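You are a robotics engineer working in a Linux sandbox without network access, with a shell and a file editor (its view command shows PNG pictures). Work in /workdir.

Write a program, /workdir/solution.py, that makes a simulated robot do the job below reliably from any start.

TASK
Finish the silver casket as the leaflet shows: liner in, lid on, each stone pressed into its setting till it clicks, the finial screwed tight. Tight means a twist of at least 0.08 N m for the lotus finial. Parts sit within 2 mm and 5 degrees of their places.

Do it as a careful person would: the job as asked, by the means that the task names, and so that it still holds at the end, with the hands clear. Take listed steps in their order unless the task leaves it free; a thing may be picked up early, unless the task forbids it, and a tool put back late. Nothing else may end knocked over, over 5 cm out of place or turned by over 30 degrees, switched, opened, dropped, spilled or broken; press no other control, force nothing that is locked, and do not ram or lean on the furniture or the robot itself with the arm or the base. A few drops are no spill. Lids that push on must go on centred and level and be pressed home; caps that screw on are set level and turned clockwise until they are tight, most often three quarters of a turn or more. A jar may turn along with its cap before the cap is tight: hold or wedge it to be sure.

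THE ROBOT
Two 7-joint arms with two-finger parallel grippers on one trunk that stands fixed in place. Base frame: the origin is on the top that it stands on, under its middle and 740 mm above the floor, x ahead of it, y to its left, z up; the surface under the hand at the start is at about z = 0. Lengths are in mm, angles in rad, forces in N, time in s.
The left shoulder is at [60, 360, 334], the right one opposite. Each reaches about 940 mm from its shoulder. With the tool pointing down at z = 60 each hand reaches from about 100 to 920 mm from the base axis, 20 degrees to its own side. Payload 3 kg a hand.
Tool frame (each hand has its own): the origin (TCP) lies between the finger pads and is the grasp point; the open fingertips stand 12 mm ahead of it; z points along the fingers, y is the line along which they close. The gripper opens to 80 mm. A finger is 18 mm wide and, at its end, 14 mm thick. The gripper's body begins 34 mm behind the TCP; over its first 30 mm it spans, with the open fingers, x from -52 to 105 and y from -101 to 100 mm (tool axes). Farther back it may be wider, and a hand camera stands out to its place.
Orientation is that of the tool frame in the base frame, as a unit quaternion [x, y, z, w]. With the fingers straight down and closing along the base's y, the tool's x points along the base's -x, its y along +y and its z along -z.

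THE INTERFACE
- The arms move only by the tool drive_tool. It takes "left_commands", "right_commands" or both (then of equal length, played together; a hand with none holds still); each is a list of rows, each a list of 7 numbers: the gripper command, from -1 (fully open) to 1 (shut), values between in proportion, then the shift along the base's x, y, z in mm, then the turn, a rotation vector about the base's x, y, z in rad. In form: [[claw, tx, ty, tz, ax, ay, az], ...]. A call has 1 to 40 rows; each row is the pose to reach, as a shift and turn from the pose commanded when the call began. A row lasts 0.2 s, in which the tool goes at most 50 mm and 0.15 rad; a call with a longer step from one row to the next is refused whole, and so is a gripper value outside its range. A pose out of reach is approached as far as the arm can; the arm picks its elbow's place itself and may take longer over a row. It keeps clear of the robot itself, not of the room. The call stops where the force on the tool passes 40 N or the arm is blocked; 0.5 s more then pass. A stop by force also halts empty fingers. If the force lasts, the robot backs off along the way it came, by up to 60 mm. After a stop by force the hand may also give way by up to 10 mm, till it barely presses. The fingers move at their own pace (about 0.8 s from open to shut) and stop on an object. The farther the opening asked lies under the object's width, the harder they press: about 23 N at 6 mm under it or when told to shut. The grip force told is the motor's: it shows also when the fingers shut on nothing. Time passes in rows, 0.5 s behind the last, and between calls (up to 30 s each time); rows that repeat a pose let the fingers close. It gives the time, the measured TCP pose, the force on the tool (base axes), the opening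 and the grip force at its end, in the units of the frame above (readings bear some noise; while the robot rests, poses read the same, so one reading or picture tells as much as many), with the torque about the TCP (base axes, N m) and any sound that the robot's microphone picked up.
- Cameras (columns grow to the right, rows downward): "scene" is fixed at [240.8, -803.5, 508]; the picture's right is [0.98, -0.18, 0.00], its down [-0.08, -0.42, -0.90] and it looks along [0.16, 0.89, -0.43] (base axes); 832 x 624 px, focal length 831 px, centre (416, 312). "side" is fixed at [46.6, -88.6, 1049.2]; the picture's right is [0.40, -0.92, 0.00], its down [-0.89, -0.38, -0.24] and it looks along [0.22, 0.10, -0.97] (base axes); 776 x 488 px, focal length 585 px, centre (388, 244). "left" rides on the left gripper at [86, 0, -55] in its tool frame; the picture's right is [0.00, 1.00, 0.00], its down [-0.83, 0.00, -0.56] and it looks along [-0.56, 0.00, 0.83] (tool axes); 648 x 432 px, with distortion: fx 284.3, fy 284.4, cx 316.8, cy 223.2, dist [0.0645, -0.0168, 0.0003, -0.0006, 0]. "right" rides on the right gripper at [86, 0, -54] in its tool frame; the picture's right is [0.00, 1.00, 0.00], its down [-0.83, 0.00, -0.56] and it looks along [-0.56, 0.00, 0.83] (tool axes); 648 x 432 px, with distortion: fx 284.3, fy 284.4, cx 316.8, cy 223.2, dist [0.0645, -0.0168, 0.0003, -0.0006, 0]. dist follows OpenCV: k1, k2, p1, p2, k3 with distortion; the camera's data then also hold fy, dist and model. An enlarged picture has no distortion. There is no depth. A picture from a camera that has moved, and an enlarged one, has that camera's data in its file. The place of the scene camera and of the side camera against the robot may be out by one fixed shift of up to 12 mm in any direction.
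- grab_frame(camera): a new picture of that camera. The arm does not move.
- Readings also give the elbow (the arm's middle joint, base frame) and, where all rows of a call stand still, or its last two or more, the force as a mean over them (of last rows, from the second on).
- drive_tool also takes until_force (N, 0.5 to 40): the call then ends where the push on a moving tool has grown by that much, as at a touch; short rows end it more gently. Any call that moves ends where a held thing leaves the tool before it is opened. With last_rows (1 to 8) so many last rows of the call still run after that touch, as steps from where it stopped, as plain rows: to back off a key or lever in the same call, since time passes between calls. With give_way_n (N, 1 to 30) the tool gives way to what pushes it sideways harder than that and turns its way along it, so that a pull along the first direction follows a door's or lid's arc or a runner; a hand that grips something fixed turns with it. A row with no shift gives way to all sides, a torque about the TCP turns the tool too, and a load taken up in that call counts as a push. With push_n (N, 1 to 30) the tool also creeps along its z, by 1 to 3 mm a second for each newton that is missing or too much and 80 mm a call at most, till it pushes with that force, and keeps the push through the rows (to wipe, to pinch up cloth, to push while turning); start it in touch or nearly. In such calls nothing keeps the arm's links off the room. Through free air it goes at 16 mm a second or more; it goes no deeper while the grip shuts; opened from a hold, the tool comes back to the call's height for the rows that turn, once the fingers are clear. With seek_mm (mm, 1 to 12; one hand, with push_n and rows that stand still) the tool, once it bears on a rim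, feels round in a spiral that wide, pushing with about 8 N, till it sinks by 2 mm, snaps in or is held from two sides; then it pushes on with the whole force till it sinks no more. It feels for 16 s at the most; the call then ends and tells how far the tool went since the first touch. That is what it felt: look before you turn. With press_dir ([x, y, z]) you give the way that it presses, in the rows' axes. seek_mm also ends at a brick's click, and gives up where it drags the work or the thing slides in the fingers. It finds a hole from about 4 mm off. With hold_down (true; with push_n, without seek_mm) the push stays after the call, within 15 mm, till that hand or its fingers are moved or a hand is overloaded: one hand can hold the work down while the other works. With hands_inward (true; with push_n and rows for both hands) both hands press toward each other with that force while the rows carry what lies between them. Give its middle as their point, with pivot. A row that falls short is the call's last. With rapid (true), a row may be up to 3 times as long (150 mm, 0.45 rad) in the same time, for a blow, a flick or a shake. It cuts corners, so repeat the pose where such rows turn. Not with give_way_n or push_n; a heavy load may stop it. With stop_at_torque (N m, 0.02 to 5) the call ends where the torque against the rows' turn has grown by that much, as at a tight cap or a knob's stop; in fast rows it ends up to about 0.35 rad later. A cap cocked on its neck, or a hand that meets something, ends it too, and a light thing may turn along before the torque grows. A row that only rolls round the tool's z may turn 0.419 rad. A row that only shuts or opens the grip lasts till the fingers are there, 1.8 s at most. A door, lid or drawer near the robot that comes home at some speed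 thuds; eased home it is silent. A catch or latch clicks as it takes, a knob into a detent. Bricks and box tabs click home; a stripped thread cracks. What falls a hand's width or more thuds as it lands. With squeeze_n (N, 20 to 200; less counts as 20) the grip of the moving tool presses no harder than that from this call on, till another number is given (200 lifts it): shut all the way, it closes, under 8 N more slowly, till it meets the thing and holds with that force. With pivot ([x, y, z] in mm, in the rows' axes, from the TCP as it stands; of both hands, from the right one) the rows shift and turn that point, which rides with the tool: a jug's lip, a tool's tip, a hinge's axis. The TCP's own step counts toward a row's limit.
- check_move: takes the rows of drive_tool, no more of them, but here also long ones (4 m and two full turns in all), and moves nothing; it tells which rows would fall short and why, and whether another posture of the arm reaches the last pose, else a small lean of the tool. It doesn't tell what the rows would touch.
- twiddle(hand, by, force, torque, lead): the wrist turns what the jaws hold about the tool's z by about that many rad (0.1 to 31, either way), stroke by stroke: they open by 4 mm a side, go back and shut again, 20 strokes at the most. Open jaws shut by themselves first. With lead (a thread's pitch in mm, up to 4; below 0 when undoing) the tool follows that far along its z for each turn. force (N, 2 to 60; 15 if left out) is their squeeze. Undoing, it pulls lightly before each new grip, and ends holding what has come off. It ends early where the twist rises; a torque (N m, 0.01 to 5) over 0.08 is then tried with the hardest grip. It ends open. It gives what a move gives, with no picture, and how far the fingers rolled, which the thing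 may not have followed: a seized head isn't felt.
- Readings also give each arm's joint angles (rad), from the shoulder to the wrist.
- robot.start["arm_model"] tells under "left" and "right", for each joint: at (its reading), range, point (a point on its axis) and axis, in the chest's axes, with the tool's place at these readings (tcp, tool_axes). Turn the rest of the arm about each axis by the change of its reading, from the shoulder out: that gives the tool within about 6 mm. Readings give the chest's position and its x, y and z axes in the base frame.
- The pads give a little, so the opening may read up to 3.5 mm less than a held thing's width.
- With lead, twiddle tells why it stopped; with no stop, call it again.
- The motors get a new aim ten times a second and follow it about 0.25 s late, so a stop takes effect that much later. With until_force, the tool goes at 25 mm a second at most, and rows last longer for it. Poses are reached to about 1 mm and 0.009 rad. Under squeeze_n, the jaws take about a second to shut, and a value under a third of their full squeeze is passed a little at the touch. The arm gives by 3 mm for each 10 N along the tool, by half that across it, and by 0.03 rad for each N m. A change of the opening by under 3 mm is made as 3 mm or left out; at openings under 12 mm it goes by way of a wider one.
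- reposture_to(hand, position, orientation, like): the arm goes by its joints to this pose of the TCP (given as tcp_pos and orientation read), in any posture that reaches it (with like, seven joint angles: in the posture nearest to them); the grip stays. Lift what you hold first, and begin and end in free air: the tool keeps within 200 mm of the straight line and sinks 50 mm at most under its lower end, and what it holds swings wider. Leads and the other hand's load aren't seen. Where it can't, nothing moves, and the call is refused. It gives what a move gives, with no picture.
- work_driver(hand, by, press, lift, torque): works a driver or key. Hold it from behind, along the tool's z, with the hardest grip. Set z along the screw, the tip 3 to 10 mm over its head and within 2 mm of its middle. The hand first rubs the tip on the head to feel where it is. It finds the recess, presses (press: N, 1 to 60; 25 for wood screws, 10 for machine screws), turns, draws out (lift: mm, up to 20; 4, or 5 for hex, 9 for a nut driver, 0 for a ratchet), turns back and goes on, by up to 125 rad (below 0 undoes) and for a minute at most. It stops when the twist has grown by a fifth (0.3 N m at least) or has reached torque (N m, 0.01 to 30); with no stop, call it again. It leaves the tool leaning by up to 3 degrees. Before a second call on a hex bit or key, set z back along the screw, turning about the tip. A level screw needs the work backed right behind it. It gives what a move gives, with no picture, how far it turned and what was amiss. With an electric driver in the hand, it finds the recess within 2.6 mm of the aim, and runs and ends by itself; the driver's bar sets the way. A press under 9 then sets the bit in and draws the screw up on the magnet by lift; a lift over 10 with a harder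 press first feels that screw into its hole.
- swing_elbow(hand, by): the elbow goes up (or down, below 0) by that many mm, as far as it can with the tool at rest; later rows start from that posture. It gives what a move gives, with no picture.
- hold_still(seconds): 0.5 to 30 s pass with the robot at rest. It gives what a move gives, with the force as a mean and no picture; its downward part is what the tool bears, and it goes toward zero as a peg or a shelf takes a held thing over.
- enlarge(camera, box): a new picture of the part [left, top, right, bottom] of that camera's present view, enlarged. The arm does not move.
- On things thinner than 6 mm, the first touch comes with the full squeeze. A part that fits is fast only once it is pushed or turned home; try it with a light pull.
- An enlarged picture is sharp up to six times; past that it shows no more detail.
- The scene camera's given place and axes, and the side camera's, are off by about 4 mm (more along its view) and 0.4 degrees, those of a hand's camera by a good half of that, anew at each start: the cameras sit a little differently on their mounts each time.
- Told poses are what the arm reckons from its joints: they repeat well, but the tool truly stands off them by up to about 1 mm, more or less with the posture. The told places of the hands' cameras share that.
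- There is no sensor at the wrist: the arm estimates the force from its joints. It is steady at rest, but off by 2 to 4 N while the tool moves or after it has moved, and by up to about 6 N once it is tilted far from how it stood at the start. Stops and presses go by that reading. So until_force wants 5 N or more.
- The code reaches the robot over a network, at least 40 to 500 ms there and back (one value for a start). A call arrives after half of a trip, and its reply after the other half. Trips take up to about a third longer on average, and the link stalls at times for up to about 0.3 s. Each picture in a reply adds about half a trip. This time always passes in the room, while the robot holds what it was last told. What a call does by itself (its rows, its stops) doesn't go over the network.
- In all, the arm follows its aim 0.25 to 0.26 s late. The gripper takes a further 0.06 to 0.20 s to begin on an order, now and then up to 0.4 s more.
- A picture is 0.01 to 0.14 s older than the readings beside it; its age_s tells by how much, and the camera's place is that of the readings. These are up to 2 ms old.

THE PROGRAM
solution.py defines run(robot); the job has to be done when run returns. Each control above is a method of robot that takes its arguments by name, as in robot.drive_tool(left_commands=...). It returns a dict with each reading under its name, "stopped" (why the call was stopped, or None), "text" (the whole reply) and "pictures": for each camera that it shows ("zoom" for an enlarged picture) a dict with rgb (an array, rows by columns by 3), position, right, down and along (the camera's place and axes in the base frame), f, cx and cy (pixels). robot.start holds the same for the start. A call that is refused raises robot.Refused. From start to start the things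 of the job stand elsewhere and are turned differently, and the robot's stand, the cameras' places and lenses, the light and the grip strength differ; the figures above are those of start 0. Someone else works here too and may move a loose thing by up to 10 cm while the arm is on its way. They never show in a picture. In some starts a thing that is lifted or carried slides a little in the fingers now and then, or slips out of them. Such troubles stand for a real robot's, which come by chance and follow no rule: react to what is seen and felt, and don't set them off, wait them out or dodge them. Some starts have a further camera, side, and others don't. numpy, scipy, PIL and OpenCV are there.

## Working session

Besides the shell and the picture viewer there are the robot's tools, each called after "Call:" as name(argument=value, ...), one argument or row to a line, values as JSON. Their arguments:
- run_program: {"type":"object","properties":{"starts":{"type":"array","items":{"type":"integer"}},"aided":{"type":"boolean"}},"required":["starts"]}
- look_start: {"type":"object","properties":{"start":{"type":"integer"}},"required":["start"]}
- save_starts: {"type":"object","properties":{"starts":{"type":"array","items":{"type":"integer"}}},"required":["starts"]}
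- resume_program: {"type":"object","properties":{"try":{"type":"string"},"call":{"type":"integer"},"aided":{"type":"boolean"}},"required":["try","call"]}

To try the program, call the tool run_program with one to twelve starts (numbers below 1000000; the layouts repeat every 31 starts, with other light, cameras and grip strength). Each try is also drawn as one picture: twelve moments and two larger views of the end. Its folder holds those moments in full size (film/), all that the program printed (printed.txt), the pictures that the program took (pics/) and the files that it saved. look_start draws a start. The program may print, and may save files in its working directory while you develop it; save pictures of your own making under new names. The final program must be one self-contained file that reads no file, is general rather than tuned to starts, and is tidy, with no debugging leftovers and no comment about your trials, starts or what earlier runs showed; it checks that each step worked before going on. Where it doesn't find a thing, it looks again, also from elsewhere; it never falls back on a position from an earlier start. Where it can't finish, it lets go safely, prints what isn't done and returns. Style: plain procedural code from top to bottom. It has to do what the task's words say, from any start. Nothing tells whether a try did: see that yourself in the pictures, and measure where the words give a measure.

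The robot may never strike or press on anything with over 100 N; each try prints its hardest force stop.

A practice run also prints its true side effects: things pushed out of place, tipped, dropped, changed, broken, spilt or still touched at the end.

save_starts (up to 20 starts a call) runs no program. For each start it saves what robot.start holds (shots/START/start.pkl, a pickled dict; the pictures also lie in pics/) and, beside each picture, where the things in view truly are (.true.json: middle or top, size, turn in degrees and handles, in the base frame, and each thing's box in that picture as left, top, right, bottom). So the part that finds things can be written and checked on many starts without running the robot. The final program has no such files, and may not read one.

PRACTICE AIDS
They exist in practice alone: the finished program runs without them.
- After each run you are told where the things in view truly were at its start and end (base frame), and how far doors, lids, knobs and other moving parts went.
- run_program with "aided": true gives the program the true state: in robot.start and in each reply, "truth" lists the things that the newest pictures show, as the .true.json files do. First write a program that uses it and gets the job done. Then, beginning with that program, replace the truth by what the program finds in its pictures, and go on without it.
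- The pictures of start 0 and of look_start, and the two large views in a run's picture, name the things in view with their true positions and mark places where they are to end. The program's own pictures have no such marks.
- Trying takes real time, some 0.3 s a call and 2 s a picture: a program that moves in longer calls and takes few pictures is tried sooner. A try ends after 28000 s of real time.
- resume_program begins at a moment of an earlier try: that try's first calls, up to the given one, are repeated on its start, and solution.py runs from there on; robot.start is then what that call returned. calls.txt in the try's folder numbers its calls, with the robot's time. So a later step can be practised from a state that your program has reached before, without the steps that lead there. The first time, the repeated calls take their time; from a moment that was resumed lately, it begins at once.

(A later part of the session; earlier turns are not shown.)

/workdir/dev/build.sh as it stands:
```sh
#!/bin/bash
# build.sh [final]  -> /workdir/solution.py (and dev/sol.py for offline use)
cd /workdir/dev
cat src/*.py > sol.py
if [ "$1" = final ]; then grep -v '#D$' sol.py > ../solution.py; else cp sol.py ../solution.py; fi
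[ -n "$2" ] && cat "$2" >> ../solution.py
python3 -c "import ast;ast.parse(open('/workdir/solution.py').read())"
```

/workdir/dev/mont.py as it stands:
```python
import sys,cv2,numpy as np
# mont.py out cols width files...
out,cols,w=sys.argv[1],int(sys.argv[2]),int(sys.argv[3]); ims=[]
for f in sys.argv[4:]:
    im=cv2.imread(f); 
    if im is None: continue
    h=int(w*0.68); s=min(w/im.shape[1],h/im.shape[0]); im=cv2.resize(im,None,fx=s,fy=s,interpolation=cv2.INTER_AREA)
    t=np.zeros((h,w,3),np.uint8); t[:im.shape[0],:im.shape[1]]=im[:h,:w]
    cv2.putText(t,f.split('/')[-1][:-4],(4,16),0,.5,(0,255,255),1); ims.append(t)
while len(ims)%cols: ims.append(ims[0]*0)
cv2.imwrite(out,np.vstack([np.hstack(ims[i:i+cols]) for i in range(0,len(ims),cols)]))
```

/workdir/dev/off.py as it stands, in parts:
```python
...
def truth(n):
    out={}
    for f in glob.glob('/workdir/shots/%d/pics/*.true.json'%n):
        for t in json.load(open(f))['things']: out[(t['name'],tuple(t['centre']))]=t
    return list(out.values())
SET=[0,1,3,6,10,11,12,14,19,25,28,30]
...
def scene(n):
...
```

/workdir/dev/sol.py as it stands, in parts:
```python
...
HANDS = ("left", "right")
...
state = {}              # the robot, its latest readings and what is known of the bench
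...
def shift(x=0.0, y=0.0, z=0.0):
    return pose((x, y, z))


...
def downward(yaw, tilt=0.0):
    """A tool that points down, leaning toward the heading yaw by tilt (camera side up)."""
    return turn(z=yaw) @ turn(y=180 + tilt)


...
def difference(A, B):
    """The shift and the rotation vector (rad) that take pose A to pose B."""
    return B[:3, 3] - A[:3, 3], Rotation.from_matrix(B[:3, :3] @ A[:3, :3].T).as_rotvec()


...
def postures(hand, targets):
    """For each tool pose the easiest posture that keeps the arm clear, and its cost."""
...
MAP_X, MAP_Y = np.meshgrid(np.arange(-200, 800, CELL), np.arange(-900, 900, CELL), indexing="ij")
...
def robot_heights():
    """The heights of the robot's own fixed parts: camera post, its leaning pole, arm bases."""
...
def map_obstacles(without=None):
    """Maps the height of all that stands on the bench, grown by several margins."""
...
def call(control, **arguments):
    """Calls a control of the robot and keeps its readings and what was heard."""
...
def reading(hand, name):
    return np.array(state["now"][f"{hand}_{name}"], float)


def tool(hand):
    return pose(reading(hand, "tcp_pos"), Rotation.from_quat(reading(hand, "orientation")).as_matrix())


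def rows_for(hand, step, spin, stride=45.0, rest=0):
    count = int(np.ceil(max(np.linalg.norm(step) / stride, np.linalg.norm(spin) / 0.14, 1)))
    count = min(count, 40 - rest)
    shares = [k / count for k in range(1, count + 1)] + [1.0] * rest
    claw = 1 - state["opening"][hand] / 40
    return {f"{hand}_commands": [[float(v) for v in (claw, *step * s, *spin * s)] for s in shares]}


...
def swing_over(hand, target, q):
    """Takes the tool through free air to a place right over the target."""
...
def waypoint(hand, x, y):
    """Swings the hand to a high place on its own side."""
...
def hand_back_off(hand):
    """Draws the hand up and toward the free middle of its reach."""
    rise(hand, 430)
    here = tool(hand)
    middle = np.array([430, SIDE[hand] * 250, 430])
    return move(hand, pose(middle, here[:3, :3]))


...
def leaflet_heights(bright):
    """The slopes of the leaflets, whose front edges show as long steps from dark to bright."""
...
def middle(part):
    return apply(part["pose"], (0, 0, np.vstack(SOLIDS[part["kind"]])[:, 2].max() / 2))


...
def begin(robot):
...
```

```bash
cd /workdir && cat dev/off.py dev/t_plan.py; head -c 3500 list.txt; ls runs
```

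```text
import sol,pickle,time,types,json,glob,os,re,numpy as np,cv2
from sol import *
from vis import sheet
def start(n):
    begin(types.SimpleNamespace(start=pickle.load(open('/workdir/shots/%d/start.pkl'%n,'rb')))); state['offline']=True
def pic(f):
    f=os.path.splitext(f)[0]; c=json.load(open(f+'.json')); c['rgb']=cv2.imread(f+'.png')[:,:,::-1].copy(); return c
def view(f,hand,w):
    state['now']=dict(state['now'],**{hand+'_width':w}); return make_view(hand,pic(f))
def surveyed(n,run='013'):
    start(n); fs=[f for f in sorted(glob.glob('/workdir/runs/%s_start%d/pics/*.png'%(run,n))) if '/000_' not in f and 'zoom' not in f]
    return [view(f,'left' if 'left' in f else 'right',8) for f in fs]
def truth(n):
    out={}
    for f in glob.glob('/workdir/shots/%d/pics/*.true.json'%n):
        for t in json.load(open(f))['things']: out[(t['name'],tuple(t['centre']))]=t
    return list(out.values())
SET=[0,1,3,6,10,11,12,14,19,25,28,30]
K4=np.load('/workdir/dev/k004.npy'); K4T=pose(K4[:3],turn(*K4[3:6])[:3,:3])
def pk(f,hand='right',w=None):
    c=pickle.load(open(f,'rb')); state['now']=dict(state['now'],**{hand+'_width':c['reading'][hand+'_width'] if w is None else w}); return make_view(hand,c)
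def draw(v,P,col=(0,255,0),im=None):
    im=v['rgb'][:,:,::-1].copy() if im is None else im
    for u in project(v,P): cv2.circle(im,(int(round(u[0]*8)),int(round(u[1]*8))),8,col,-1,cv2.LINE_AA,3)
    return im
def scene(n):
    f='/tmp/scene%d.pkl'%n; start(n)
    if not os.path.exists(f):
        vs=surveyed(n); found=read_bench(vs,[]); T=truth(n)
        for p in found:
            if sum(o['kind']==p['kind'] for o in state['parts'])<len(SETTINGS.get(p['kind'],'1')): state['parts'].append(p)
        for p in state['parts']:
            t=min(T,key=lambda t:np.hypot(*(t['centre']-middle(p))[:2]))
            if p['kind'] in STONES and p['kind'] in t['name']: p['pose']=shift(*t['centre'])@turn(z=t['yaw'])@turn(y=t['tilt'])@shift(z=-5)
        pickle.dump((state['parts'],state['ground'],state['floor']),open(f,'wb'))
    state['parts'],state['ground'],state['floor']=pickle.load(open(f,'rb'))
    by=lambda k:[p for p in state['parts'] if p['kind']==k]; casket=by('casket')[0]; lid=by('lid')[0]
    return [dict(kind='liner',host=casket,at=(0,0,16),proud=0,p=by('liner')[0]),dict(kind='lid',host=casket,at=(0,0,46),proud=0,p=lid)]+[dict(kind=k,host=lid,at=(*a,10),proud=1.5,p=p) for k in STONES for a,p in zip(SETTINGS[k],by(k))]+[dict(kind='finial',host=lid,at=(0,0,24),proud=4,p=by('finial')[0])]
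def fit(f):
    kind,vs,T,sp,tr=pickle.load(open(f,'rb'))
    for v in vs: v['log']=np.log(cv2.GaussianBlur(np.asarray(v['rgb'],np.float32),(0,0),.8)+12)
    return kind,vs,T,sp,tr
from off import *
import sys
for n in [int(a) for a in sys.argv[1:]] or SET:
    out=[]; jobs=scene(n); t0=time.time()
    for j in jobs:
        P=plans(j['p'],j); o=P[0] if P else None
        out.append(j['kind'][:3]+(':NONE' if not o else ':%s%.1f%s'%(o['hand'][0],o['cost'],'' if o['final'] else '(%d>%d)'%(round(np.degrees(np.arcsin(o['tool'][2,0]))*-1),o['after']))))
        if not o or o['cost']>15:
            G=list(grips(j['p'])); tl=[g['tool'] for g in G]; b=clearance(tl,HAND_BODY,8); f=np.array([clearance([g['tool']],finger_points(g['opening']),2)[0] for g in G])
            print('   ',j['kind'],show(j['p']['pose']),'casket',jobs[0]['host']['pose'][:2,3],len(G),'body ok',(b>3).sum(),'fing ok',(f>.3).sum(),'both',((b>3)&(f>.3)).sum(),'best body',b[f>.3].max() if (f>.3).any() else None)
        j['p']['pose']=seat(j)
    print(n,'%.0fs'%(time.time()-t0),' '.join(out))
== start 0 ['scene', 'right', 'left', 'side'] L [625.1, 225.9, 340.0] R [607.8, -254.5, 292.0] chest [-0.0, -0.1, 334.0] sh [60.0, 360.0, 0.0] scene [ 240.8 -803.5  508. ]
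    casket lid [68, 142, 16] [118, 82, 32] yaw 178.0 tilt 0 
    leaflet [564, -560, 133] [420, 193, 265] yaw -90.0 tilt 0 
    leaflet [583, -44, 133] [420, 193, 265] yaw -84.0 tilt 0 
    lotus finial [138, -94, 11] [21, 21, 34] yaw 11.0 tilt 90 
    oval turquoise [261, -146, 14] [16, 22, 11] yaw -81.0 tilt 0 
    oval turquoise [335, -256, 5] [16, 22, 11] yaw -69.0 tilt 176 
    round garnet [154, 54, 5] [12, 12, 10] yaw 59.0 tilt 0 
    round garnet [176, -38, 5] [12, 12, 10] yaw 106.0 tilt 0 
    round garnet [370, -3, 5] [12, 12, 10] yaw 136.0 tilt 0 
    round garnet [411, 11, 5] [12, 12, 10] yaw 170.0 tilt 0 
    sorting board [295, -162, 4] [145, 160, 8] yaw -90.0 tilt 0 
    square amethyst [92, -72, 5] [13, 13, 10] yaw -76.0 tilt 0 
    square amethyst [365, -56, 5] [13, 13, 10] yaw -150.0 tilt 0 
    teal-stone link [293, -392, 25] [40, 10, 34] yaw -90.0 tilt 0 
    teal-stone link [353, -392, 25] [40, 10, 34] yaw -90.0 tilt 0 
    velvet liner [398, 268, 14] [108, 72, 28] yaw -57.0 tilt 0 
== start 1 ['scene', 'right', 'left', 'side'] L [473.4, 224.4, 320.4] R [492.3, -187.7, 340.1] chest [0.3, -0.2, 334.0] sh [60.0, 360.0, 0.0] scene [605.8 670.1 624.4]
    casket lid [261, 318, 16] [118, 82, 32] yaw 21.0 tilt 0 
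    leaflet [587, 121, 133] [420, 193, 265] yaw -86.0 tilt 0 
    lotus finial [122, -83, 11] [21, 21, 34] yaw -52.0 tilt 90 
    oval turquoise [225, 191, 6] [16, 22, 11] yaw 123.0 tilt 0 
    oval turquoise [403, -29, 6] [16, 22, 11] yaw 19.0 tilt 0 
    round garnet [100, -200, 5] [12, 12, 10] yaw -137.0 tilt 0 
    round garnet [145, -34, 5] [12, 12, 10] yaw -135.0 tilt 0 
    round garnet [171, -158, 5] [12, 12, 10] yaw -102.0 tilt 0 
    round garnet [275, 160, 5] [12, 12, 10] yaw -81.0 tilt 0 
    silver casket [263, 60, 32] [116, 80, 40] yaw -90.0 tilt 0 
    sorting board [283, -125, 4] [145, 160, 8] yaw -90.0 tilt 0 
    square amethyst [202, -249, 5] [13, 13, 10] yaw 152.0 tilt 0 
    square amethyst [360, -12, 5] [13, 13, 10] yaw -127.0 tilt 0 
    teal-stone link [293, -342, 25] [40, 10, 34] yaw -90.0 tilt 0 
    teal-stone link [353, -342, 25] [40, 10, 34] yaw -90.0 tilt 0 
    velvet liner [119, 74, 14] [108, 72, 28] yaw -109.0 tilt 0 
== start 2 ['scene', 'right', 'left', 'side'] L [544.2, 251.9, 301.0] R [659.1, -217.2, 321.7] chest [0.1, -0.1, 334.1] sh [60.0, 360.0, 0.0] scene [ 618.3 -732.9  522.2]
    casket lid [376, 370, 16] [118, 82, 32] yaw -76.0 tilt 0 
    leaflet [564, -510, 133] [420, 193, 265] yaw -90.0 tilt 0 
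    leaflet [575, 110, 133] [420, 193, 265] yaw -84.0 tilt 0 
    lotus finial [265, 183, 11] [21, 21, 34] yaw -116.0 tilt 90 
    oval turquoise [86, 75, 6] [16, 22, 11] yaw -163.0 tilt 0 
    oval turquoise [384, 31, 6] [16, 22, 11] yaw 135.0 tilt 0 
    round garnet [86, -189, 5] [12, 12, 10] yaw 106.0 tilt 0 
    round garnet [141, 77, 5] [12, 12, 10] yaw -82.0 tilt 0 
    round garnet [232, -145, 13] [12, 12, 10] yaw 75.0 tilt 0 
    round garnet [412, -27, 5] [12, 12, 10] yaw -154.0 tilt 0 
    silver casket [263, 60, 32] [116, 80, 40] yaw -90.0 tilt 0 
    square amethyst [338, -108, 13] [13, 13, 10] yaw -100.0 tilt 0 
    square amethyst [472, -191, 5] [13, 13, 10] yaw -96.0 tilt 0 
    teal-stone link [353, -342, 25] [40, 10, 34] yaw -90.0 tilt 0 
    velvet liner [376, 171, 14] [108, 72, 28] yaw 10003_start1
004_start1
005_start1
006_start1
007_start1
008_start1
009_start1
010_start1
011_start1
012_start0
012_start28
013_start0
013_start1
013_start10
013_start11
013_start12
013_start14
013_start19
013_start25
013_start28
013_start3
013_start30
013_start6
014_start1
014_start3
015_start1
```

```bash
cd /workdir && grep -n "swing refused" runs/015_start1/trace.txt | cut -c1-330 | head -8; grep -v "swing refused" runs/015_start1/trace.txt | cut -c1-200 | head -40; grep -c "swing refused" runs/014_*/trace.txt runs/013_*/trace.txt
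```

```text
21:[154] swing refused right [260. 318. 150.] [ 1.28  0.69  0.    1.54 -0.    0.91 -1.86] it found no way there; nothing moved
22:[156] swing refused right [260. 318. 200.] [ 1.28  0.62  0.    1.52 -0.    1.   -1.86] it found no way there; nothing moved
23:[157] swing refused right [260. 318. 270.] [ 1.28  0.55  0.    1.45 -0.    1.14 -1.86] it found no way there; nothing moved
24:[158] swing refused right [260. 318. 360.] [ 1.28  0.51  0.    1.28 -0.    1.35 -1.86] it found no way there; nothing moved
25:[161] swing refused right [260. 318. 150.] [ 1.28  0.69  0.    1.54 -0.    0.91 -1.86] it found no way there; nothing moved
26:[161] swing refused right [260. 318. 200.] [ 1.28  0.62  0.    1.52 -0.    1.   -1.86] it found no way there; nothing moved
27:[161] swing refused right [260. 318. 270.] [ 1.28  0.55  0.    1.45 -0.    1.14 -1.86] it found no way there; nothing moved
28:[161] swing refused right [260. 318. 360.] [ 1.28  0.51  0.    1.28 -0.    1.35 -1.86] it found no way there; nothing moved
[9] calibrated [0.75, 0.77] [ 84.64   0.46 -52.53] [ 85.5   -0.7  -55.02]
[14] calibrated [0.86, 0.87] [ 86.88  -1.22 -51.59] [ 85.6    0.82 -54.  ]
[58] survey [('cas', 0.66, 264, 60), ('lin', 0.67, 120, 74), ('boa', 0.79, 284, -124), ('lid', 0.53, 260, 318), ('tur', 0.69, 404, -26), ('tur', 0.63, 222, 192), ('fin', 0.54, 121, -81), ('gar', 0.54,
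[58] plans liner [('l', 5.9, False, 20, 20), ('r', 5.9, False, 20, 20), ('l', 5.9, False, 30, 30)]
[84] shape liner [118.17  75.29  -0.63  71.09   0.22] [0.6]
[84]    truth err liner [-0.78  1.28 -0.64] yaw 0.09 tilt 0
[84] plans liner [('l', 5.9, False, 20, 20), ('l', 6.8, False, 30, 30), ('r', 7.9, False, 20, 20)]
[91] gripped liner width 5.9 off [ 0.1   0.14 -0.51]
[105] put down [376.52 215.84   0.66  90.32   0.42] tilt 20
[105] plans liner [('r', 0.8, True, 0, 0), ('l', 1.0, True, 0, 0), ('r', 1.1, True, 0, 0)]
[120] shape liner [377.46 216.08  -0.79  90.15   0.14] [0.68]
[120]    truth err liner [-0.53  0.04 -0.79] yaw 0.15 tilt 0
[120] plans liner [('r', 0.1, True, 0, 0), ('r', 1.4, True, 0, 0), ('l', 3.7, True, 0, 0)]
[126] gripped liner width 5.9 off [0.22 0.17 0.29]
[133] shape liner [264.17  60.35 120.41  90.29   0.  ] [0.52, 0.59]
[133] in hand liner moved (tool axes) [-0.03  0.09  0.4 ] [-0.05 -0.27  0.5 ] 0.59 True
[133] shape casket [263.04  60.3   -0.55  90.04   0.18] [0.89]
[133]    truth err casket [-0.02  0.25 -6.55] yaw 0.04 tilt 0
[151] box down liner [ 0.39  0.64 -0.84] [ 0.6 -0.6  1.8]
[153] plans lid [('r', 0.1, True, 0, 0), ('r', 0.1, True, 0, 0), ('r', 0.1, True, 0, 0)]
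[230] survey [('cas', 0.66, 263, 60), ('lin', 2.0, 263, 60), ('boa', 0.81, 284, -124), ('lid', 0.51, 260, 318), ('tur', 0.64, 406, -28), ('tur', 0.59, 228, 194), ('gar', 0.55, 146, -32), ('ame', 0.54,
[230] plans lid [('r', 0.8, True, 0, 0), ('r', 0.8, True, 0, 0), ('r', 0.8, True, 0, 0)]
[316] survey [('cas', 0.66, 263, 60), ('lin', 2.0, 263, 60), ('boa', 0.81, 284, -124), ('lid', 0.51, 260, 318), ('tur', 0.61, 406, -28), ('tur', 0.58, 228, 194), ('ame', 0.56, 360, -10), ('gar', 0.54,
[316] plans lid [('r', 0.8, True, 0, 0), ('r', 0.8, True, 0, 0), ('r', 0.8, True, 0, 0)]
[401] survey [('cas', 0.66, 263, 60), ('lin', 2.0, 263, 60), ('boa', 0.81, 284, -124), ('lid', 0.51, 260, 318), ('tur', 0.62, 406, -28), ('tur', 0.59, 224, 194), ('gar', 0.56, 146, -32), ('ame', 0.55,
[401] plans lid [('r', 0.8, True, 0, 0), ('r', 0.8, True, 0, 0), ('r', 0.8, True, 0, 0)]
[485] survey [('cas', 0.66, 263, 60), ('lin', 2.0, 263, 60), ('boa', 0.81, 284, -124), ('lid', 0.5, 260, 318), ('tur', 0.62, 406, -28), ('tur', 0.58, 228, 194), ('gar', 0.56, 146, -32), ('ame', 0.55, 
[485] plans lid [('r', 0.8, True, 0, 0), ('r', 0.8, True, 0, 0), ('r', 0.8, True, 0, 0)]
[573] survey [('cas', 0.66, 263, 60), ('lin', 2.0, 263, 60), ('boa', 0.81, 284, -124), ('lid', 0.51, 260, 318), ('tur', 0.62, 406, -28), ('tur', 0.59, 228, 194), ('ame', 0.55, 360, -10), ('gar', 0.55,
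[573] plans lid [('r', 0.8, True, 0, 0), ('r', 0.8, True, 0, 0), ('r', 0.8, True, 0, 0)]
[658] survey [('cas', 0.66, 263, 60), ('lin', 2.0, 263, 60), ('boa', 0.81, 284, -124), ('lid', 0.5, 260, 318), ('tur', 0.63, 406, -28), ('tur', 0.59, 228, 194), ('gar', 0.55, 146, -32), ('ame', 0.54, 
[658] plans lid [('r', 0.8, True, 0, 0), ('r', 0.8, True, 0, 0), ('r', 0.8, True, 0, 0)]
[742] survey [('cas', 0.66, 263, 60), ('lin', 2.0, 263, 60), ('boa', 0.81, 284, -124), ('lid', 0.51, 260, 318), ('tur', 0.62, 406, -28), ('tur', 0.59, 228, 194), ('gar', 0.56, 146, -32), ('ame', 0.54,
[742] plans lid [('r', 0.8, True, 0, 0), ('r', 0.8, True, 0, 0), ('r', 0.8, True, 0, 0)]
[825] survey [('cas', 0.66, 263, 60), ('lin', 2.0, 263, 60), ('boa', 0.81, 284, -124), ('lid', 0.5, 260, 318), ('tur', 0.63, 406, -28), ('tur', 0.58, 228, 194), ('gar', 0.55, 172, -158), ('gar', 0.55,
[825] plans lid [('r', 0.8, True, 0, 0), ('r', 0.8, True, 0, 0), ('r', 0.8, True, 0, 0)]
[910] survey [('cas', 0.66, 263, 60), ('lin', 2.0, 263, 60), ('boa', 0.81, 284, -124), ('lid', 0.5, 260, 318), ('tur', 0.62, 406, -28), ('tur', 0.59, 228, 194), ('gar', 0.56, 146, -32), ('fin', 0.54, 
[910] plans lid [('r', 0.8, True, 0, 0), ('r', 0.8, True, 0, 0), ('r', 0.8, True, 0, 0)]
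runs/014_start1/trace.txt:0
runs/014_start3/trace.txt:4
runs/013_start0/trace.txt:0
runs/013_start1/trace.txt:0
runs/013_start10/trace.txt:0
runs/013_start11/trace.txt:0
runs/013_start12/trace.txt:0
runs/013_start14/trace.txt:0
runs/013_start19/trace.txt:0
runs/013_start25/trace.txt:0
runs/013_start28/trace.txt:0
runs/013_start3/trace.txt:0
runs/013_start30/trace.txt:0
runs/013_start6/trace.txt:0
```

View /workdir/start0/pics/000_scene.png

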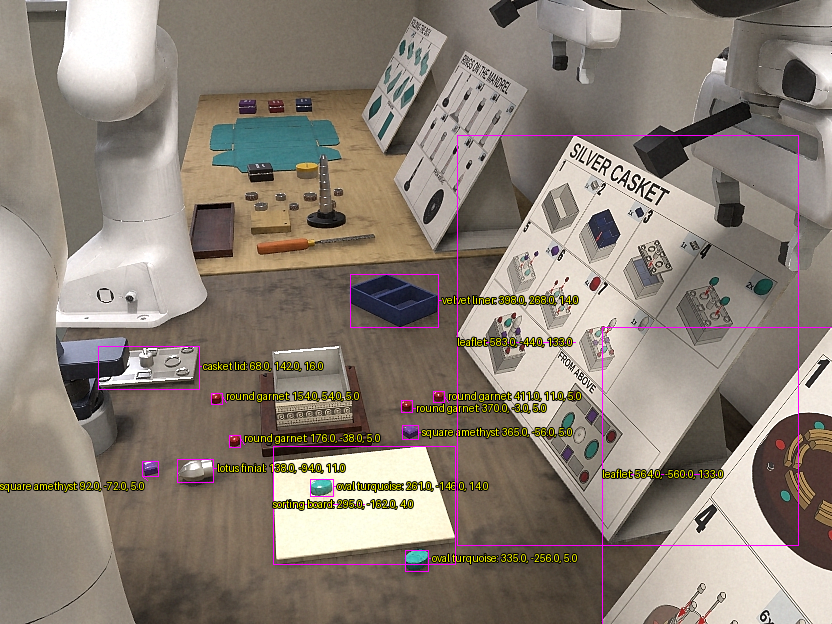

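```bash
cd /workdir/dev && ./build.sh && python3 - <<'E'
from off import *
for n in range(31):
    T=truth(n); c=[t for t in T if t['name']=='silver casket']
    if not c: print(n,'none'); continue
    c=np.array(c[0]['centre']); print(n,c[:2],'dL %.0f dR %.0f'%(np.hypot(*(c[:2]-(60,360))),np.hypot(*(c[:2]-(60,-360)))),end=' | ')
    if n%3==2: print()
E
python3 t_plan.py 28 1 3
```

```text
0 none
1 [263.  60.] dL 362 dR 466 | 2 [263.  60.] dL 362 dR 466 | 
3 none
4 none
5 none
6 [263. 110.] dL 322 dR 512 | 7 [263. 110.] dL 322 dR 512 | 8 none
9 none
10 [213.  60.] dL 337 dR 447 | 11 none
12 none
13 none
14 none
15 none
16 none
17 none
18 none
19 none
20 none
21 none
22 [263. 160.] dL 285 dR 558 | 23 [263.  60.] dL 362 dR 466 | 
24 [263.  60.] dL 362 dR 466 | 25 none
26 none
27 [263.  60.] dL 362 dR 466 | 28 [263. 460.] dL 226 dR 845 | 29 [263.  60.] dL 362 dR 466 | 
30 none
28 4s lin:l1.6 lid:l6.1(0>0) tur:r6.7(0>-27) tur:r4.3(0>0) ame:r5.1(20>-20) ame:l5.0(0>0) gar:l5.6(0>0) gar:l2.5 gar:r0.6 gar:l6.8(-10>10) fin:r12.3(0>0)
1 3s lin:r5.2(-20>20) lid:r0.1 tur:r0.7 tur:r1.9 ame:l5.0(-10>10) ame:l1.8 gar:l1.3 gar:r1.1 gar:l0.8 gar:r5.9(-47>47) fin:l12.4(0>0)
3 4s lin:r0.0 lid:l2.5 tur:r4.7(-10>10) tur:l1.7 ame:r1.6 ame:r0.5 gar:r2.2 gar:r2.2 gar:r1.6 gar:r0.6 fin:l6.6(-40>-33)
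```

```bash
cd /workdir/dev && python3 - <<'E'
from off import *
import glob
for n in SET:
    j=scene(n); print(n, j[0]['host']['pose'][:2,3], [ (p['kind'][:3],*np.round(middle(p)[:2]).astype(int).tolist()) for p in state['parts'] if p['kind'] in('liner','lid','finial')])
for n in range(31):
    T=truth(n); print(n,[(t['name'],t['centre'][:2]) for t in T if t['name'] in ('sorting board',)],end=';')
E
ls ../runs/013_start28/pics | head -30
```

```text
0 [266.  12.] [('lin', 400, 268), ('lid', 70, 142), ('fin', 141, -92)]
1 [264.  62.] [('lin', 120, 76), ('lid', 260, 318), ('fin', 123, -85)]
3 [212. 108.] [('lin', 272, 266), ('lid', 314, 412), ('fin', 355, -100)]
6 [262. 108.] [('lin', 252, 344), ('lid', 402, 388), ('fin', 440, 71)]
10 [214.  60.] [('lin', 26, 150), ('lid', 242, 390), ('fin', 295, 221)]
11 [264.  62.] [('lin', 72, 150), ('lid', 334, 296), ('fin', 395, 182)]
12 [262. 262.] [('lin', 372, 398), ('lid', 120, 552), ('fin', 175, 220)]
14 [262.  60.] [('lin', 362, 222), ('lid', 348, 348), ('fin', 253, -34)]
19 [264. 108.] [('lin', 100, 144), ('lid', 214, 372), ('fin', 435, -132)]
25 [264. 158.] [('lin', 402, 202), ('lid', 324, 332), ('fin', 239, -96)]
28 [262. 460.] [('lin', 424, 550), ('lid', 102, 658), ('fin', 393, 156)]
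30 [216.  10.] [('lin', 216, 178), ('lid', 208, 346), ('fin', 264, -315)]
0 [('sorting board', [295.0, -162.0])];1 [('sorting board', [283.0, -125.0])];2 [];3 [('sorting board', [233.0, -75.0])];4 [('sorting board', [377.0, -124.0])];5 [('sorting board', [242.0, -183.0])];6 [('sorting board', [294.0, -67.0])];7 [];8 [('sorting board', [357.0, -136.0])];9 [];10 [('sorting board', [233.0, -125.0])];11 [];12 [('sorting board', [319.0, 88.0])];13 [];14 [('sorting board', [283.0, -125.0])];15 [];16 [('sorting board', [303.0, -122.0])];17 [];18 [];19 [('sorting board', [298.0, -59.0])];20 [];21 [];22 [('sorting board', [283.0, -25.0])];23 [];24 [];25 [];26 [];27 [('sorting board', [280.0, -136.0])];28 [];29 [('sorting board', [300.0, -135.0])];30 [];000_left.json
000_left.png
000_right.json
000_right.png
000_scene.json
000_scene.png
000_side.json
000_side.png
011_zoom.json
011_zoom.png
014_zoom.json
014_zoom.png
015_right.json
015_right.png
018_right.json
018_right.png
020_right.json
020_right.png
027_zoom.json
027_zoom.png
030_zoom.json
030_zoom.png
031_left.json
031_left.png
034_left.json
034_left.png
036_left.json
036_left.png
039_left.json
039_left.png
```

```bash
cd /workdir && python3 dev/mont.py v/m.png 2 800 shots/28/pics/000_scene.png shots/28/pics/000_side.png 2>&1 | tail -1; ls shots/28/pics; sed -n '/== start 28/,/== start 29/p' list.txt | cut -c1-100
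```

```text
000_left.json
000_left.png
000_left.true.json
000_right.json
000_right.png
000_right.true.json
000_scene.json
000_scene.png
000_scene.true.json
000_side.json
000_side.png
000_side.true.json
== start 28 ['scene', 'right', 'left', 'side'] L [433.6, 492.9, 364.7] R [525.0, 38.0, 306.8] chest 
    casket lid [102, 658, 16] [118, 82, 32] yaw 80.0 tilt 0 
    leaflet [564, -110, 133] [420, 193, 265] yaw -90.0 tilt 0 
    leaflet [600, 369, 133] [420, 193, 265] yaw -88.0 tilt 0 
    lotus finial [392, 156, 11] [21, 21, 34] yaw 21.0 tilt 90 
    oval turquoise [252, 335, 14] [16, 22, 11] yaw 168.0 tilt 0 
    oval turquoise [345, 194, 10] [16, 22, 11] yaw 154.0 tilt 31 
    round garnet [167, 518, 5] [12, 12, 10] yaw 29.0 tilt 0 
    round garnet [260, 136, 5] [12, 12, 10] yaw -163.0 tilt 0 
    round garnet [417, 454, 5] [12, 12, 10] yaw -27.0 tilt 0 
    round garnet [454, 464, 5] [12, 12, 10] yaw -174.0 tilt 0 
    silver casket [263, 460, 32] [116, 80, 40] yaw -90.0 tilt 0 
    square amethyst [64, 217, 5] [13, 13, 10] yaw -44.0 tilt 0 
    square amethyst [383, 427, 5] [13, 13, 10] yaw 18.0 tilt 0 
    teal-stone link [293, 58, 25] [40, 10, 34] yaw -90.0 tilt 0 
    teal-stone link [353, 58, 25] [40, 10, 34] yaw -90.0 tilt 0 
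    velvet liner [425, 551, 14] [108, 72, 28] yaw -83.0 tilt 0 
== start 29 ['scene', 'right', 'left', 'side'] L [445.4, 503.1, 335.9] R [597.9, -18.7, 305.5] chest
```

```bash
cd /workdir/dev && cat > /tmp/x.py <<'E'

def run(robot):
    begin(robot)
    state["ground"] = np.maximum(robot_heights(), leaflet_heights(0*MAP_X.astype(np.float32))).astype(np.float32); map_obstacles()
    for hand in HANDS: hand_back_off(hand)
    out = open("probe.txt", "w")
    for px, py, pz in ((170, 760, 430), (-100, 760, 430), (-300, 600, 430), (400, 800, 430)):
        ok = waypoint("left", px, py)
        print("PARK", px, py, ok, reading("left", "joint angles"), reading("left", "tcp_pos"), reading("left","elbow"), file=out)
        T = shift(400, 150, 200) @ downward(50); q = postures("right", [T])[0][0]
        print(swing_over("right", T, q), file=out)
        for x, y in ((260, 318), (220, 318), (300, 318), (260, 250), (232, 414), (263,460), (232, 506), (294, 414), (150,200), (100, 130)):
            for yaw in (50, 140, -40):
                T = shift(x, y, 100) @ downward(yaw)
                rows = rows_for("right", *difference(tool("right"), T), stride=25.0)
                text = call("check_move", **rows)["text"]
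                print(x, y, yaw, len(rows["right_commands"]), text[:330].replace("\n", " "), file=out)
E
./build.sh dev /tmp/x.py
```

```text
(no output)
```

Call:
run_program(
  starts=[28],
  aided=true,
)

```text
start 28: the program ran to its end; ended at 47 s after 132 calls; force stops 0; side effects: none; picture: runs/016_start28/film.png
truly, at the start (base frame, mm): velvet liner middle [425.0, 551.0, 14.0], turned -83.0 degrees; casket lid middle [102.0, 658.0, 16.0], turned 80.0 degrees; oval turquoise middle [345.0, 194.0, 10.0], turned 154.0 degrees; oval turquoise middle [252.0, 335.0, 14.0], turned 168.0 degrees; square amethyst middle [64.0, 217.0, 5.0], turned -44.0 degrees; square amethyst middle [383.0, 427.0, 5.0], turned 18.0 degrees; round garnet middle [454.0, 464.0, 5.0], turned -174.0 degrees; round garnet middle [417.0, 454.0, 5.0], turned -27.0 degrees; round garnet middle [167.0, 518.0, 5.0], turned 29.0 degrees; round garnet middle [260.0, 136.0, 5.0], turned -163.0 degrees; lotus finial middle [392.0, 156.0, 11.0], turned 21.0 degrees; leaflet middle [564.0, -110.0, 133.0], turned -90.0 degrees; teal-stone link middle [353.0, 58.0, 25.0], turned -90.0 degrees; leaflet middle [600.0, 369.0, 133.0], turned -88.0 degrees; teal-stone link middle [293.0, 58.0, 25.0], turned -90.0 degrees; silver casket middle [263.0, 460.0, 32.0], turned -90.0 degrees
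truly, at the end (base frame, mm): velvet liner middle [425.0, 551.0, 14.0], turned -83.0 degrees; casket lid middle [102.0, 658.0, 16.0], turned 80.0 degrees; oval turquoise middle [345.0, 194.0, 10.0], turned 154.0 degrees; oval turquoise middle [252.0, 335.0, 14.0], turned 168.0 degrees; square amethyst middle [64.0, 217.0, 5.0], turned -44.0 degrees; square amethyst middle [383.0, 427.0, 5.0], turned 18.0 degrees; round garnet middle [454.0, 464.0, 5.0], turned -174.0 degrees; round garnet middle [417.0, 454.0, 5.0], turned -27.0 degrees; round garnet middle [167.0, 518.0, 5.0], turned 29.0 degrees; round garnet middle [260.0, 136.0, 5.0], turned -163.0 degrees; lotus finial middle [392.0, 156.0, 11.0], turned 21.0 degrees; teal-stone link middle [353.0, 58.0, 25.0], turned -90.0 degrees; teal-stone link middle [293.0, 58.0, 25.0], turned -90.0 degrees; link rest middle [290.0, 58.0, 7.0], turned -90.0 degrees; sorting board middle [283.0, 275.0, 4.0], turned -90.0 degrees; teal-stone link middle [233.0, 58.0, 25.0], turned -90.0 degrees
```

```bash
cd /workdir && cut -c1-260 runs/016_start28/probe.txt | head -34; grep PARK runs/016_start28/probe.txt; awk '/PARK/{printf "\n"} /^[0-9]/{printf "%s", ($0 ~ /fall short/ ? "X":".")}' runs/016_start28/probe.txt
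```

```text
PARK 170 760 True [-1.26 -0.46 -0.04  2.29 -0.02  1.31  0.02] [170.  760.7 429.6] [ 36.9 298.  654. ]
True
260 318 50 10 every row is in reach
260 318 140 12 every row is in reach
260 318 -40 12 right hand would fall short: row 11, 12 (row 11: the arm would meet the other arm; short by 10.0 mm and 0.07 rad; no clear posture reaches the last pose from here; it does with the tool turned by [0.262, 0.017, 0.0] rad about the base axes)
220 318 50 11 right hand would fall short: row 10, 11 (row 10: the arm would meet the other arm; short by 12.0 mm and 0.0 rad; no clear posture reaches the last pose from here; it does with the tool turned by [-0.052, 0.524, 0.0] rad about the base axes)
220 318 140 12 right hand would fall short: row 11, 12 (row 11: the arm would meet the other arm; short by 21.0 mm and 0.122 rad; no clear posture reaches the last pose from here; it does with the tool turned by [0.175, 0.192, 0.0] rad about the base axes)
220 318 -40 12 right hand would fall short: row 11, 12 (row 11: the arm would meet the other arm; short by 21.0 mm and 0.122 rad; no clear posture reaches the last pose from here; it does with the tool turned by [0.262, 0.017, 0.0] rad about the base axes)
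300 318 50 9 every row is in reach
300 318 140 12 every row is in reach
300 318 -40 12 right hand would fall short: row 12 (row 12: the arm would meet the other arm; short by 8.0 mm and 0.052 rad; no clear posture reaches the last pose from here; it does with the tool turned by [-0.017, 0.262, 0.0] rad about the base axes)
260 250 50 8 every row is in reach
260 250 140 12 every row is in reach
260 250 -40 12 every row is in reach
232 414 50 14 right hand would fall short: row 11, 12, 13, 14 (row 11: the arm would meet the other arm; short by 24.0 mm and 0.0 rad; no clear posture reaches the last pose from here; it does with the tool turned by [0.524, 0.052, 0.0] rad about the base axes
232 414 140 14 right hand would fall short: row 11, 12, 13, 14 (row 11: the arm would meet the other arm; short by 24.0 mm and 0.105 rad; no clear posture reaches the last pose from here)
232 414 -40 14 right hand would fall short: row 11, 12, 13, 14 (row 11: the arm would meet the other arm; short by 24.0 mm and 0.105 rad; no clear posture reaches the last pose from here)
263 460 50 15 right hand would fall short: row 10, 11, 12, 13, 14, 15 (row 10: the arm would meet the other arm; short by 12.0 mm and 0.0 rad; no clear posture reaches the last pose from here)
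263 460 140 15 right hand would fall short: row 10, 11, 12, 13, 14, 15 (row 10: the arm would meet the other arm; short by 12.0 mm and 0.052 rad; no clear posture reaches the last pose from here)
263 460 -40 15 right hand would fall short: row 10, 11, 12, 13, 14, 15 (row 10: the arm would meet the other arm; short by 12.0 mm and 0.052 rad; no clear posture reaches the last pose from here)
232 506 50 17 right hand would fall short: row 10, 11, 12, 13, 14, 15, 16, 17 (row 10: the arm would meet the other arm; short by 12.0 mm and 0.0 rad; no clear posture reaches the last pose from here)
232 506 140 17 right hand would fall short: row 10, 11, 12, 13, 14, 15, 16, 17 (row 10: the arm would meet the other arm; short by 12.0 mm and 0.052 rad; no clear posture reaches the last pose from here)
232 506 -40 17 right hand would fall short: row 10, 11, 12, 13, 14, 15, 16, 17 (row 10: the arm would meet the other arm; short by 12.0 mm and 0.052 rad; no clear posture reaches the last pose from here)
294 414 50 13 right hand would fall short: row 11, 12, 13 (row 11: the arm would meet the other arm; short by 12.0 mm and 0.0 rad; no clear posture reaches the last pose from here; it does with the tool turned by [0.524, 0.052, 0.0] rad about the base axes)
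294 414 140 13 right hand would fall short: row 11, 12, 13 (row 11: the arm would meet the other arm; short by 12.0 mm and 0.052 rad; no clear posture reaches the last pose from here; it does with the tool turned by [0.524, 0.052, 0.0] rad about the base axes)
294 414 -40 13 right hand would fall short: row 11, 12, 13 (row 11: the arm would meet the other arm; short by 23.0 mm and 0.122 rad; no clear posture reaches the last pose from here)
150 200 50 11 right hand would fall short: row 10, 11 (row 10: the arm would meet the robot's body; short by 3.0 mm and 0.0 rad; no clear posture reaches the last pose from here; it does with the tool turned by [0.175, 0.192, 0.0] rad about the base axes)
150 200 140 12 every row is in reach
150 200 -40 12 right hand would fall short: row 12 (row 12: the arm would meet the robot's body; short by 10.0 mm and 0.052 rad; no clear posture reaches the last pose from here; it does with the tool turned by [-0.017, 0.262, 0.0] rad about the base axes)
100 130 50 13 every row is in reach
100 130 140 13 every row is in reach
100 130 -40 13 every row is in reach
PARK -100 760 True [-1.82 -0.41 -0.12  2.24 -0.04  1.31  0.04] [-99.8 759.6 429.8] [ 63.  307.9 656. ]
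True
PARK 170 760 True [-1.26 -0.46 -0.04  2.29 -0.02  1.31  0.02] [170.  760.7 429.6] [ 36.9 298.  654. ]
PARK -100 760 True [-1.82 -0.41 -0.12  2.24 -0.04  1.31  0.04] [-99.8 759.6 429.8] [ 63.  307.9 656. ]
PARK -300 600 True [-2.06 -0.45 -0.41  2.24 -0.18  1.32  0.16] [-299.4  600.1  429.7] [ 63.  284.1 652.1]
PARK 400 800 True [-0.99 -0.02  0.08  1.84  0.    1.32 -0.  ] [399.1 800.5 429.6] [106.  419.1 651.9]

..XXXX..X...XXXXXXXXXXXXX.X...
...XXX......XXXXXXXXXXXXX.X...
...XXX......XXXXXXXXXXXXX.X...
..XXXX..X...XXXXXXXXXXXXX.X...
```

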